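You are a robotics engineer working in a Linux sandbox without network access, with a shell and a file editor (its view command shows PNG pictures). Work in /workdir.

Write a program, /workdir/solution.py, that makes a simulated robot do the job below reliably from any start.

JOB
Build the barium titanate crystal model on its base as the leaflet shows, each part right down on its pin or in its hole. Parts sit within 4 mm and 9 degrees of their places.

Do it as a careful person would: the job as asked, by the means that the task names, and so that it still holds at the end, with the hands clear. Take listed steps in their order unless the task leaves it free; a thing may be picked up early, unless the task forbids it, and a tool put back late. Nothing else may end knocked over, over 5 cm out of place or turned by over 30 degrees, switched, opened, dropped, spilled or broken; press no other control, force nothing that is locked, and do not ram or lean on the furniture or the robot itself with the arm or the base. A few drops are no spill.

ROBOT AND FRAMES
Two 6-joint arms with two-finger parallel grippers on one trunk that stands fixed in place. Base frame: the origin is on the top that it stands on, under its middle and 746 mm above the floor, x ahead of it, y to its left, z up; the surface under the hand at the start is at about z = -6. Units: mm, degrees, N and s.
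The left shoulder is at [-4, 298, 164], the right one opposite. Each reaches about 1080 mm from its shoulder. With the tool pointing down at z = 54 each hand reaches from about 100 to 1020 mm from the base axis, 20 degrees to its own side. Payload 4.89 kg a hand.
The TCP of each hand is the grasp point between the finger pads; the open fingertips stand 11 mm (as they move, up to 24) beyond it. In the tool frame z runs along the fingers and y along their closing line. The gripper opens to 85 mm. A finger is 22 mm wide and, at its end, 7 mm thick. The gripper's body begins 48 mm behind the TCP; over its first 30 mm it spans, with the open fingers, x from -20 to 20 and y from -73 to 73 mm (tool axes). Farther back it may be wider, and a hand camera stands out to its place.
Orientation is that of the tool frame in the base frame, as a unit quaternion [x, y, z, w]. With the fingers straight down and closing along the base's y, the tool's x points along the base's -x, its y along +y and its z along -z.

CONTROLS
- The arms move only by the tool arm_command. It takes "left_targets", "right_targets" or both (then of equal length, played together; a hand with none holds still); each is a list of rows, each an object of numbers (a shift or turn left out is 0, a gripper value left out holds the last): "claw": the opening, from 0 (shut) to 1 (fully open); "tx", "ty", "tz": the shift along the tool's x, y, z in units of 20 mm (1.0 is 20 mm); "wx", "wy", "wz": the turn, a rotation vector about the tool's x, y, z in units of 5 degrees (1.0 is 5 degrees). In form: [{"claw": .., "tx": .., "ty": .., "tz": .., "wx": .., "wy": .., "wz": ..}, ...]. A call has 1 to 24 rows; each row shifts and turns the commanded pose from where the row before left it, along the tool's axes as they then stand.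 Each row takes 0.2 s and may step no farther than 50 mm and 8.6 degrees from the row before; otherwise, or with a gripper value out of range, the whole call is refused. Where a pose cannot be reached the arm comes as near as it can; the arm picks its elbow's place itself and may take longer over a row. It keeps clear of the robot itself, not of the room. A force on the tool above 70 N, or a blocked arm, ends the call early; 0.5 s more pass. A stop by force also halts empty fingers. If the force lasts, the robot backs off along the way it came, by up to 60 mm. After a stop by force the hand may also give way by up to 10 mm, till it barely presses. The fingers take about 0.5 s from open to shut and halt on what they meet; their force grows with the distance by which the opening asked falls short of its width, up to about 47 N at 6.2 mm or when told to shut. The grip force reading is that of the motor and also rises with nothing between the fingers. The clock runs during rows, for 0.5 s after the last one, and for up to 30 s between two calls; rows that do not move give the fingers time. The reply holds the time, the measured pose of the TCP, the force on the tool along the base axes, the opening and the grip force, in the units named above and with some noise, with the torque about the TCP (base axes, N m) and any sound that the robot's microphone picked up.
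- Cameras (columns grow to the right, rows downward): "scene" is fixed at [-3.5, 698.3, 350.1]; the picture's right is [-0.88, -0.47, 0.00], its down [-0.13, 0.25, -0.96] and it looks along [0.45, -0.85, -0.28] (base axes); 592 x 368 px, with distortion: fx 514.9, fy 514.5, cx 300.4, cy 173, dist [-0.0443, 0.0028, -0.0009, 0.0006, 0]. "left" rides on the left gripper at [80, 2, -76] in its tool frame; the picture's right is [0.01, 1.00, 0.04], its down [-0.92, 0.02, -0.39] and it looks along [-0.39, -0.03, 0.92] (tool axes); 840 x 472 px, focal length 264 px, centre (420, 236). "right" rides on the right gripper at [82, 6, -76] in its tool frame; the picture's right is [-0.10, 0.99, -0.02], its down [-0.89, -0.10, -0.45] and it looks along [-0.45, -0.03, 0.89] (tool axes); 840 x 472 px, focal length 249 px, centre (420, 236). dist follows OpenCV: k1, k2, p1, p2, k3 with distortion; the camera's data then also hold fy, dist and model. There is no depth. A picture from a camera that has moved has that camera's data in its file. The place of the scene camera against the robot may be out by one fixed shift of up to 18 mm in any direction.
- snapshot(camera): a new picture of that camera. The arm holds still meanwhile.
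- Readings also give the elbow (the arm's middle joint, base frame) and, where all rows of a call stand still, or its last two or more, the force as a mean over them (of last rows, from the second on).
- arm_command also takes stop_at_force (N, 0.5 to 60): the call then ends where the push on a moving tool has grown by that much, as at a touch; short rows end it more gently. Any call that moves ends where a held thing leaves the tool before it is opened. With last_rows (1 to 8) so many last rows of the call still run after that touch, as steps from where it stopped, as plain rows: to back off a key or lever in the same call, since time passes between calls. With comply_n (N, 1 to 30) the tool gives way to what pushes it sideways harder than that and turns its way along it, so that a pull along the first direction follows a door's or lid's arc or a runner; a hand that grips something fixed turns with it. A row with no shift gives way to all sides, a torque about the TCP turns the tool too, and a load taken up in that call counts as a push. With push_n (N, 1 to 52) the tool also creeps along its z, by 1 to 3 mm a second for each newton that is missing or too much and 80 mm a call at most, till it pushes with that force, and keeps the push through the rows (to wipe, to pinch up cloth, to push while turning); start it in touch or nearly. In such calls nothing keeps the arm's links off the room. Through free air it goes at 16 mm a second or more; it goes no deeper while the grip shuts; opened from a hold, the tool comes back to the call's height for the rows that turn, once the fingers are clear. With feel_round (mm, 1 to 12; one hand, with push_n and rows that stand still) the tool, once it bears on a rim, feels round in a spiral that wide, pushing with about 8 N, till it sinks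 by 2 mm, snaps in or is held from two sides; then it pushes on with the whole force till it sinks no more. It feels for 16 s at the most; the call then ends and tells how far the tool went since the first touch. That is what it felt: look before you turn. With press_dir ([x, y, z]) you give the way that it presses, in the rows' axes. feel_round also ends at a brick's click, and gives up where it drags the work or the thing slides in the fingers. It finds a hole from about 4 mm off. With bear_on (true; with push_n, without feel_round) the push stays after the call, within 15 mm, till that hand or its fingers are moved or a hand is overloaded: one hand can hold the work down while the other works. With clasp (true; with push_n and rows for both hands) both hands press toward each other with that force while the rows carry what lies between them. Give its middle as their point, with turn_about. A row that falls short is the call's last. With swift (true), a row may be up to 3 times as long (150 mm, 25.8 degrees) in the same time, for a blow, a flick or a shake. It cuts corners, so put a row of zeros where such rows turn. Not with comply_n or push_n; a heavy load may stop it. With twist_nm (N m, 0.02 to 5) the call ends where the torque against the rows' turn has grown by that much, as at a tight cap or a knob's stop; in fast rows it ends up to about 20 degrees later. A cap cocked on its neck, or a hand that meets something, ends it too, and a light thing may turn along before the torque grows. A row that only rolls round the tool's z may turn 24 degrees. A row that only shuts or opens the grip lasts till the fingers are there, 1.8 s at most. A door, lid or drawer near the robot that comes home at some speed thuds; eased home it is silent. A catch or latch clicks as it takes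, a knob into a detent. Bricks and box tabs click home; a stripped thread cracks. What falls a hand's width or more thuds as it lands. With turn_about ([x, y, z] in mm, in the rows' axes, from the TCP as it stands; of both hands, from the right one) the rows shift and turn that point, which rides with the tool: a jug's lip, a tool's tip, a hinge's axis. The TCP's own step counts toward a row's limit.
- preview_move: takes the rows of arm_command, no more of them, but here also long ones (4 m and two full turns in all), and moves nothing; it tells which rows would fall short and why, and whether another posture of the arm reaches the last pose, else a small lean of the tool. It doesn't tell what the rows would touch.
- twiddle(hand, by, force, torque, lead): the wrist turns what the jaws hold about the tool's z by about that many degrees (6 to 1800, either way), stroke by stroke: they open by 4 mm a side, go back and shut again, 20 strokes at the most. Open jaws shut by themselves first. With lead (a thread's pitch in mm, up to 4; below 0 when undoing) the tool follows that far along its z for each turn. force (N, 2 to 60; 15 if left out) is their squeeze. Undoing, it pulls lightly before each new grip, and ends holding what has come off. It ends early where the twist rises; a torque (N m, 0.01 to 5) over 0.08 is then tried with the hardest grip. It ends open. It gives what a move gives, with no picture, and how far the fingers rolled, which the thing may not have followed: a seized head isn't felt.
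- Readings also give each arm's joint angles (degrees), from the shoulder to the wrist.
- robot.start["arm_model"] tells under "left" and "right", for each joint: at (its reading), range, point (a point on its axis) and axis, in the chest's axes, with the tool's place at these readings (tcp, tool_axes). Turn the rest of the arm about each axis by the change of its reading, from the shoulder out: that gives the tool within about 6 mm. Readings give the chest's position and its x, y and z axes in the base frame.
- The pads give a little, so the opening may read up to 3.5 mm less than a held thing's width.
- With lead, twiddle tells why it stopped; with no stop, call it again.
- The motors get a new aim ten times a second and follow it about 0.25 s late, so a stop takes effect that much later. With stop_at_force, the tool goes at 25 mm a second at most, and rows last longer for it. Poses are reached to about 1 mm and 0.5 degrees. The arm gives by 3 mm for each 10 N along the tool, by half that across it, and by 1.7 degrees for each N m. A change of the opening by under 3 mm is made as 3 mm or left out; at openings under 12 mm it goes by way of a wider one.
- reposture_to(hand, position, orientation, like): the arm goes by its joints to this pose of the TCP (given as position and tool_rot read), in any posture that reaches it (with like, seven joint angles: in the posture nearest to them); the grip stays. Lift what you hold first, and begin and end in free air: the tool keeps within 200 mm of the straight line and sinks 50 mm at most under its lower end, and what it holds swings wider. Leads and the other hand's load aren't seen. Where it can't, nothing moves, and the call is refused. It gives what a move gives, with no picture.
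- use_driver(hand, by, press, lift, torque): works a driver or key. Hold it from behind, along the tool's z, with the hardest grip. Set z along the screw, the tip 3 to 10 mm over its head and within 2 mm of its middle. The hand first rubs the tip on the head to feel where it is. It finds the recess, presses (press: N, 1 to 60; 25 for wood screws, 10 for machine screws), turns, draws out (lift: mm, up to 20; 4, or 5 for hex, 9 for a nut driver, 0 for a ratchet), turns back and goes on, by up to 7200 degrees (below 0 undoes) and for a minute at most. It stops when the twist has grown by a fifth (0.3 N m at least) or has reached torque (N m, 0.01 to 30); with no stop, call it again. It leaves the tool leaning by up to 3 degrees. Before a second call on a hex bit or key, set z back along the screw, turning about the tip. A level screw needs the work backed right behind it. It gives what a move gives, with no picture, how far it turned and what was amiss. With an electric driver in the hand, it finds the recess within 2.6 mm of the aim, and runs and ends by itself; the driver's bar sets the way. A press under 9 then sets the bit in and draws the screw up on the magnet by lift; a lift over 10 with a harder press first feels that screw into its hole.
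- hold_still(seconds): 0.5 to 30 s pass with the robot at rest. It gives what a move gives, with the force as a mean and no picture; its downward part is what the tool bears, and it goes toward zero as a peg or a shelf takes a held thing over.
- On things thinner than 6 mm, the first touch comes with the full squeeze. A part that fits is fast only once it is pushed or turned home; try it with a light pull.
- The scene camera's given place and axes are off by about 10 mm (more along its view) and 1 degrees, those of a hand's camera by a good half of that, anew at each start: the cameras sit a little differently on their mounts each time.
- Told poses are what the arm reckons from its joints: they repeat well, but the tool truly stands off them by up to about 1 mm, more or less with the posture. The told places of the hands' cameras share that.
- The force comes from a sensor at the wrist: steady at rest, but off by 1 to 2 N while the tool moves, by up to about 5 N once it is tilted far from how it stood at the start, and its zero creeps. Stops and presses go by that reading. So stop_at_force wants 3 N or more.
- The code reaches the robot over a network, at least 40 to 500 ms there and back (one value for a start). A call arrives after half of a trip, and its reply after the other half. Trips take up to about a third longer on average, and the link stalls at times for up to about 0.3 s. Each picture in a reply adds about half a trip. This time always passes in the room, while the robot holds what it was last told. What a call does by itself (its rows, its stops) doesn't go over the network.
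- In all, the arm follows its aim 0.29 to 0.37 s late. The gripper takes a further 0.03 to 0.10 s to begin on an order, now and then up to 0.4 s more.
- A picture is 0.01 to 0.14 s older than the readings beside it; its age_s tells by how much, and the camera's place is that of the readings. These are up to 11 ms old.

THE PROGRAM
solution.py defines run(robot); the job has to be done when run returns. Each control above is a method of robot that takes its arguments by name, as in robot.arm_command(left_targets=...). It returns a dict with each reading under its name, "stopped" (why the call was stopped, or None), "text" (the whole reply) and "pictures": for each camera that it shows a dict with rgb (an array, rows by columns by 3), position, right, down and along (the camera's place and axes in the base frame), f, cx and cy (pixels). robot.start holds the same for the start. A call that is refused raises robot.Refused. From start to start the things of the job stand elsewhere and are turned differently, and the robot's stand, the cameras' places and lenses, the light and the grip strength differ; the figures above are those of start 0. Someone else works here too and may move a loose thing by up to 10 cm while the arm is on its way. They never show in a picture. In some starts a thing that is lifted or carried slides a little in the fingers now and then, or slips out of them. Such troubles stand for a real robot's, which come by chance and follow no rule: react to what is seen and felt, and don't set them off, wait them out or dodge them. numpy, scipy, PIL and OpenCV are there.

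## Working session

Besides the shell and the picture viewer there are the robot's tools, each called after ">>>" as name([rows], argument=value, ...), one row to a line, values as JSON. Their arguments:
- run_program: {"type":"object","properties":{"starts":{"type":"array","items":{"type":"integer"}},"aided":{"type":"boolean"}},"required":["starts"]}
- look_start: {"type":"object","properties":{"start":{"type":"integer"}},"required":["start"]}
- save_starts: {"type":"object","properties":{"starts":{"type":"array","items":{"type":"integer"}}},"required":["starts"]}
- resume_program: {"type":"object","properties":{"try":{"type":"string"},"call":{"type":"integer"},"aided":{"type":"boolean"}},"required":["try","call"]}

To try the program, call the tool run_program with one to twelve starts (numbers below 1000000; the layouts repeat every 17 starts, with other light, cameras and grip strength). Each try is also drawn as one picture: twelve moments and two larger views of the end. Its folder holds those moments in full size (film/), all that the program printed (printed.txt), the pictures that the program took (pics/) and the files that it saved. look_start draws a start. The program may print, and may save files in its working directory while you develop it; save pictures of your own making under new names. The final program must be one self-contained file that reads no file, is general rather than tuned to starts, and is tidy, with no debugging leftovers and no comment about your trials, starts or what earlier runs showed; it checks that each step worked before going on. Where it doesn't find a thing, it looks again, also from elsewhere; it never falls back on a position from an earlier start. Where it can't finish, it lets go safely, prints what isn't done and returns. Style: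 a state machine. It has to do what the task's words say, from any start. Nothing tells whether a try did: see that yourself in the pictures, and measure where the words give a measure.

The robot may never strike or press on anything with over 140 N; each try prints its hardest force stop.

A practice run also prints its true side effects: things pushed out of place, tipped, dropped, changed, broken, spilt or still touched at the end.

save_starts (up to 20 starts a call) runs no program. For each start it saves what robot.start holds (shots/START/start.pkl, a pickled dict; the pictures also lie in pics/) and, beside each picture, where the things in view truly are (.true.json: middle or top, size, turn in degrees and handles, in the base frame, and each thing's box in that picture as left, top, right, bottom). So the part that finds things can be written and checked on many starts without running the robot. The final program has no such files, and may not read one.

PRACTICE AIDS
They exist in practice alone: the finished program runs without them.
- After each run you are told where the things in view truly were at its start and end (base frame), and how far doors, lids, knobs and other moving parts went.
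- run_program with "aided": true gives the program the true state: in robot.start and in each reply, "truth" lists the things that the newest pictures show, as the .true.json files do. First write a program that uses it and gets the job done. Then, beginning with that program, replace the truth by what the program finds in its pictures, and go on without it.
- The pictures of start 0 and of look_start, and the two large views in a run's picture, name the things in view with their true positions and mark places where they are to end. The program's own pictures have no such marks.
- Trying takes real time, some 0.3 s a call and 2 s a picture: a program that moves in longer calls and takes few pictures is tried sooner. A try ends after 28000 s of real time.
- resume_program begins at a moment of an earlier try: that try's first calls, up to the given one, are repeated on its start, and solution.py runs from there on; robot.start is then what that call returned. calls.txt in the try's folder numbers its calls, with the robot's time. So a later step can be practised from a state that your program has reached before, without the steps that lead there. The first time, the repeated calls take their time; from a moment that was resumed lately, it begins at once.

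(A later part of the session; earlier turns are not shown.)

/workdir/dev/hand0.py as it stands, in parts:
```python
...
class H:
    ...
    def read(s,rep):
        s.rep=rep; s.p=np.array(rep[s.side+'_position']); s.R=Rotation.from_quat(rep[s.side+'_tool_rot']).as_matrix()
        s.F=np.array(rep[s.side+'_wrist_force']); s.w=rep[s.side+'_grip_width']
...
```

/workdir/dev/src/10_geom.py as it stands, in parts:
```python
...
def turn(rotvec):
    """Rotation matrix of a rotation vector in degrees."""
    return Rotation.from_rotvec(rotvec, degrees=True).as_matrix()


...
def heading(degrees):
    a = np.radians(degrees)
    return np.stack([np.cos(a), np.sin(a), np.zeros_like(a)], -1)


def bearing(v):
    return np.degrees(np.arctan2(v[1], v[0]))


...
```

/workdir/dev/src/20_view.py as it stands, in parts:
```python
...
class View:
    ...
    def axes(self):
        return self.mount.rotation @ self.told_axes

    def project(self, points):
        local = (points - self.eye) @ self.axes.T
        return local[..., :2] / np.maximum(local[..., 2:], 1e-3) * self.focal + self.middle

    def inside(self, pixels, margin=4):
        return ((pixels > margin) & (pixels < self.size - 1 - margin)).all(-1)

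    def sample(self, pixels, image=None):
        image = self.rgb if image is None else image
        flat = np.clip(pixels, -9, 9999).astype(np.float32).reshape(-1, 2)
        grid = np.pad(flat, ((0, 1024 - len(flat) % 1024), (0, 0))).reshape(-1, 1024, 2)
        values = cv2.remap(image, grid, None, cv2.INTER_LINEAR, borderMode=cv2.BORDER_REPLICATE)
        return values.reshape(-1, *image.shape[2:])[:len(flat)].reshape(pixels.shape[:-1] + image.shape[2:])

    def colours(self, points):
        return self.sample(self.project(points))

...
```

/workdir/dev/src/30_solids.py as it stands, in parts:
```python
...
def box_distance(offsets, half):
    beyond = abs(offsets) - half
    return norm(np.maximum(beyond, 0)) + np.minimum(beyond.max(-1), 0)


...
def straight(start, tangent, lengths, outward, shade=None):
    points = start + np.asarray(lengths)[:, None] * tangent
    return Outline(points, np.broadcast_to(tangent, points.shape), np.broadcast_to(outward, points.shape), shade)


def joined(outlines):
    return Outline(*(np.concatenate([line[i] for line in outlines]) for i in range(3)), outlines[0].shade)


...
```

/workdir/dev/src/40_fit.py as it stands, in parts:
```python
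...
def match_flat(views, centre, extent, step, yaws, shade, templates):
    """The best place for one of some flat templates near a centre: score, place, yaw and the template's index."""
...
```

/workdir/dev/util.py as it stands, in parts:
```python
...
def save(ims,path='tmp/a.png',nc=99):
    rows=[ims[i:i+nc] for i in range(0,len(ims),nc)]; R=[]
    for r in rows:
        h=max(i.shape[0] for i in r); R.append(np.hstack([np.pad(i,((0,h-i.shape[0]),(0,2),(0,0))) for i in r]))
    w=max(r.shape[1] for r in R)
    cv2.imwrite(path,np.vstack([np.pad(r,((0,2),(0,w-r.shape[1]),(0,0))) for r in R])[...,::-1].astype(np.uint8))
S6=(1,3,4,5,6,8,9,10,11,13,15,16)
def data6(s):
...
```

```bash
cd /workdir; ls runs/005_start0 runs/005_start0/pics | head -24; ls runs/005_start0/pics | wc -l; df -h . | tail -1; head -8 runs/005_start0/calls.txt; python - <<'E'
exec(open('dev/util.py').read())
L=pickle.load(open('runs/005_start0/log.pkl','rb'))
fs=sorted(glob.glob('runs/005_start0/pics/*.png')); print(len(fs),len(L),fs[-1], abs(cv2.imread(fs[-1])[...,::-1].astype(int)-L[-1]['pic']['rgb']).max())
for s in (0,5):
    st=pickle.load(open(f'shots/{s}/start.pkl','rb')); print([k for k in st]); print(st['arm_model']['right'], st['chest position'])
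E
cat > dev/t11.py <<'E'
exec(open('dev/util.py').read())
import time
TR=pickle.load(open('tmp/tray7.pkl','rb')); ims=[]
class Leaflet(Solid):
    def own_distance(self, local): return box_distance(local-[150,0,-50],[150,210,50])
    def outlines(self, eye):
        x,y=self.axes[:,0],self.axes[:,1]
        return [joined([straight(self.origin,y,np.r_[-200:201:10.]*self.scale,-x,brightness)]+[straight(self.at([0,s*210,0]),x,np.r_[10:200:8.],s*y,brightness) for s in (1,-1)])]
for s in S6:
    V,b,T=data6(s); k=b.scale; vs=V('home'); table=b.origin[2]-21*k
    step=4; tpl=np.zeros((17,113)); tpl[8:,4:-4]=1
    sc,pl,yaw,_=match_flat(vs,b.origin+[170,0,-21*k],330,step,np.arange(-24,25,2.),lambda rgb:rgb.min(-1),[tpl])
    best=None
    for kk in (.9,.94,.98,1.02,1.06):
        lf=Leaflet(pl,turn([0,0,yaw])@turn([0,-58,0]),kk)
        f=fit(lf,vs+V('tray'),[b],[10,10,0,0,8,3],reaches=(12,8,4,2),axes=turn([0,0,yaw]))
        if best is None or f.support>best.support: best=f
    lf=best.thing
    # wall
    v=vs[1]; res=[]
    for wy in np.arange(-12,12.1,1):
        d=np.arange(400,760,2.); G=b.origin-[0,0,21*k]+d[:,None,None]*heading(wy-90)+np.arange(-150,100,5.)[None,:,None]*heading(wy)
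        px=v.project(G); rgb=v.sample(px); g=(rgb[...,1]-rgb[...,0])/(rgb[...,1]+12); w=v.inside(px); pr=(np.clip(g,0,.2)*w).sum(1)/np.maximum(w.sum(1),1)
        fall=-gaussian_filter1d(pr,2,order=1); res.append((fall.max(),wy,d[fall.argmax()],pr[fall.argmax()-10],pr[min(len(d)-1,fall.argmax()+10)]))
    print(s,'k %.3f sc %.2f'%(k,sc),lf.origin-b.origin,'yaw %.1f lean %.1f scale %.2f sup %.2f'%(bearing(lf.axes[:,0]),np.degrees(np.arcsin(lf.axes[2,0])),lf.scale,best.support),'wall',np.array(max(res)))
    us=np.arange(320,-10,-1.);ws=np.arange(220,-220,-1.); G=np.stack(np.meshgrid(us,ws,indexing='ij'),-1); G=lf.at(np.dstack([G,0*G[...,0]]))
    st=pickle.load(open(f'shots/{s}/start.pkl','rb'))
    A=[]
    for v in vs+V('tray')+V('base'):
        c=v.colours(G); A.append(np.where((v.inside(v.project(G))&(cv2.blur(c.max(-1),(15,15))>75))[...,None],c,np.nan))
    ims.append(np.nan_to_num(np.nanmedian(A,0)).clip(0,255))
save(ims,nc=4)
E
python dev/t11.py 2>&1 | grep -v -i "warn\|ims"
```

```text
runs/005_start0:
calls.txt
film
film.png
log.pkl
out.txt
pics
printed.txt
solution.py

runs/005_start0/pics:
000_left.json
000_left.png
000_right.json
000_right.png
000_scene.json
000_scene.png
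006_right.json
006_right.png
011_right.json
011_right.png
014_right.json
014_right.png
016_right.json
132
/dev/vda        252G  2.1G   80G   3% /
1 1.4 s arm_command
2 4.0 s arm_command
3 5.5 s arm_command
4 7.9 s arm_command
5 8.3 s snapshot
6 12.1 s arm_command
7 13.6 s arm_command
8 15.2 s arm_command
66 63 runs/005_start0/pics/248_left.png 0
['stopped', 'text', 't', 'left_position', 'left_tool_rot', 'left_wrist_force', 'left_moment', 'left_grip_width', 'left_grip_force', 'left_joint angles', 'left_elbow', 'right_position', 'right_tool_rot', 'right_wrist_force', 'right_moment', 'right_grip_width', 'right_grip_force', 'right_joint angles', 'right_elbow', 'chest position', 'chest axes', 'pictures', 'arm_model']
{'at': [-27.21, -30.6, 0.0, 125.86, 95.23, 90.0, -27.18], 'range': [[-170.0, 170.0], [-95.0, 112.0], [0.0, 0.0], [2.0, 164.0], [-66.0, 273.0], [-170.0, 170.0], [-175.0, 175.0]], 'point': [[60.0, -420.0, 0.0], [123.1, -297.3, 0.0], [123.1, -297.3, 0.0], [-129.2, -314.9, 365.8], [217.9, -493.3, 329.9], [276.0, -380.4, 329.9], [364.9, -426.1, 229.9]], 'axis': [[0.0, 0.0, 1.0], [0.4572, 0.8894, 0.0], [0.0, 0.0, 0.0], [0.4572, 0.8894, 0.0], [-0.4572, -0.8894, 0.0], [-0.8894, 0.4572, 0.0005], [-0.0004, 0.0002, -1.0]], 'slides': [False, False, False, False, False, False, False], 'tcp': [364.8, -426.0, 87.8], 'tool_axes': [[-1.0, 0.0005, 0.0004], [0.0005, 1.0, 0.0002], [-0.0004, 0.0002, -1.0]]} [0.0, -0.0, 164.2]
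['stopped', 'text', 't', 'left_position', 'left_tool_rot', 'left_wrist_force', 'left_moment', 'left_grip_width', 'left_grip_force', 'left_joint angles', 'left_elbow', 'right_position', 'right_tool_rot', 'right_wrist_force', 'right_moment', 'right_grip_width', 'right_grip_force', 'right_joint angles', 'right_elbow', 'chest position', 'chest axes', 'pictures', 'arm_model']
{'at': [4.13, 9.02, 0.0, 83.58, 92.62, 89.98, 4.14], 'range': [[-170.0, 170.0], [-95.0, 112.0], [0.0, 0.0], [2.0, 164.0], [-66.0, 273.0], [-170.0, 170.0], [-175.0, 175.0]], 'point': [[60.0, -420.0, 0.0], [50.1, -282.4, 0.0], [50.1, -282.4, 0.0], [125.9, -408.2, 419.8], [516.5, -380.0, 402.0], [507.4, -253.3, 402.0], [607.2, -246.1, 302.1]], 'axis': [[0.0, 0.0, 1.0], [-0.072, 0.9974, 0.0], [0.0, 0.0, 0.0], [-0.072, 0.9974, 0.0], [0.072, -0.9974, 0.0], [-0.9974, -0.072, -0.0005], [0.0005, 0.0004, -1.0]], 'slides': [False, False, False, False, False, False, False], 'tcp': [607.2, -246.0, 160.1], 'tool_axes': [[-1.0, 0.0001, -0.0005], [0.0001, 1.0, 0.0004], [0.0005, 0.0004, -1.0]]} [0.1, -0.1, 164.0]
1 k 0.938 sc 0.82 [143.51 -29.08 -19.7 ] yaw -5.8 lean 62.3 scale 0.90 sup 0.55 wall [  0.02  -6.   540.     0.15   0.03]
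3 k 0.941 sc 0.73 [136.91 117.19 -19.77] yaw -3.1 lean 64.2 scale 0.90 sup 0.49 wall [  0.03   1.   556.     0.18   0.03]
4 k 0.970 sc 0.80 [128.21  -7.37 -20.37] yaw -6.9 lean 61.8 scale 0.98 sup 0.74 wall [  0.03  -6.   558.     0.19   0.02]
5 k 1.003 sc 0.81 [177.95  56.75 -21.05] yaw 4.6 lean 56.8 scale 0.90 sup 0.52 wall [  0.03   6.   560.     0.18   0.03]
6 k 0.941 sc 0.80 [137.73  43.57 -19.76] yaw -0.6 lean 61.6 scale 0.90 sup 0.65 wall [  0.03  -1.   546.     0.2    0.02]
8 k 0.963 sc 0.89 [145.76  -9.73 -20.22] yaw -0.1 lean 62.0 scale 0.94 sup 0.70 wall [  0.03  -3.   540.     0.18   0.03]
9 k 0.934 sc 0.81 [145.47  -4.8  -19.61] yaw -2.3 lean 62.3 scale 0.98 sup 0.66 wall [  0.02  -4.   556.     0.16   0.03]
10 k 0.957 sc 0.78 [132.6  -12.38 -20.1 ] yaw -5.9 lean 62.1 scale 0.90 sup 0.56 wall [  0.02  -7.   570.     0.16   0.03]
11 k 0.979 sc 0.80 [203.76  22.62 -20.55] yaw 6.0 lean 62.4 scale 0.94 sup 0.62 wall [  0.03   3.   554.     0.19   0.04]
13 k 0.967 sc 0.80 [131.41  29.61 -20.31] yaw 3.5 lean 62.4 scale 1.02 sup 0.75 wall [  0.03   2.   528.     0.19   0.03]
15 k 0.982 sc 0.84 [182.79  51.79 -20.62] yaw -6.1 lean 59.3 scale 0.90 sup 0.61 wall [  0.03  -6.   544.     0.2    0.03]
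16 k 1.021 sc 0.88 [170.9    8.9  -21.45] yaw -5.3 lean 64.0 scale 0.98 sup 0.68 wall [  0.03  -6.   552.     0.19   0.04]
```

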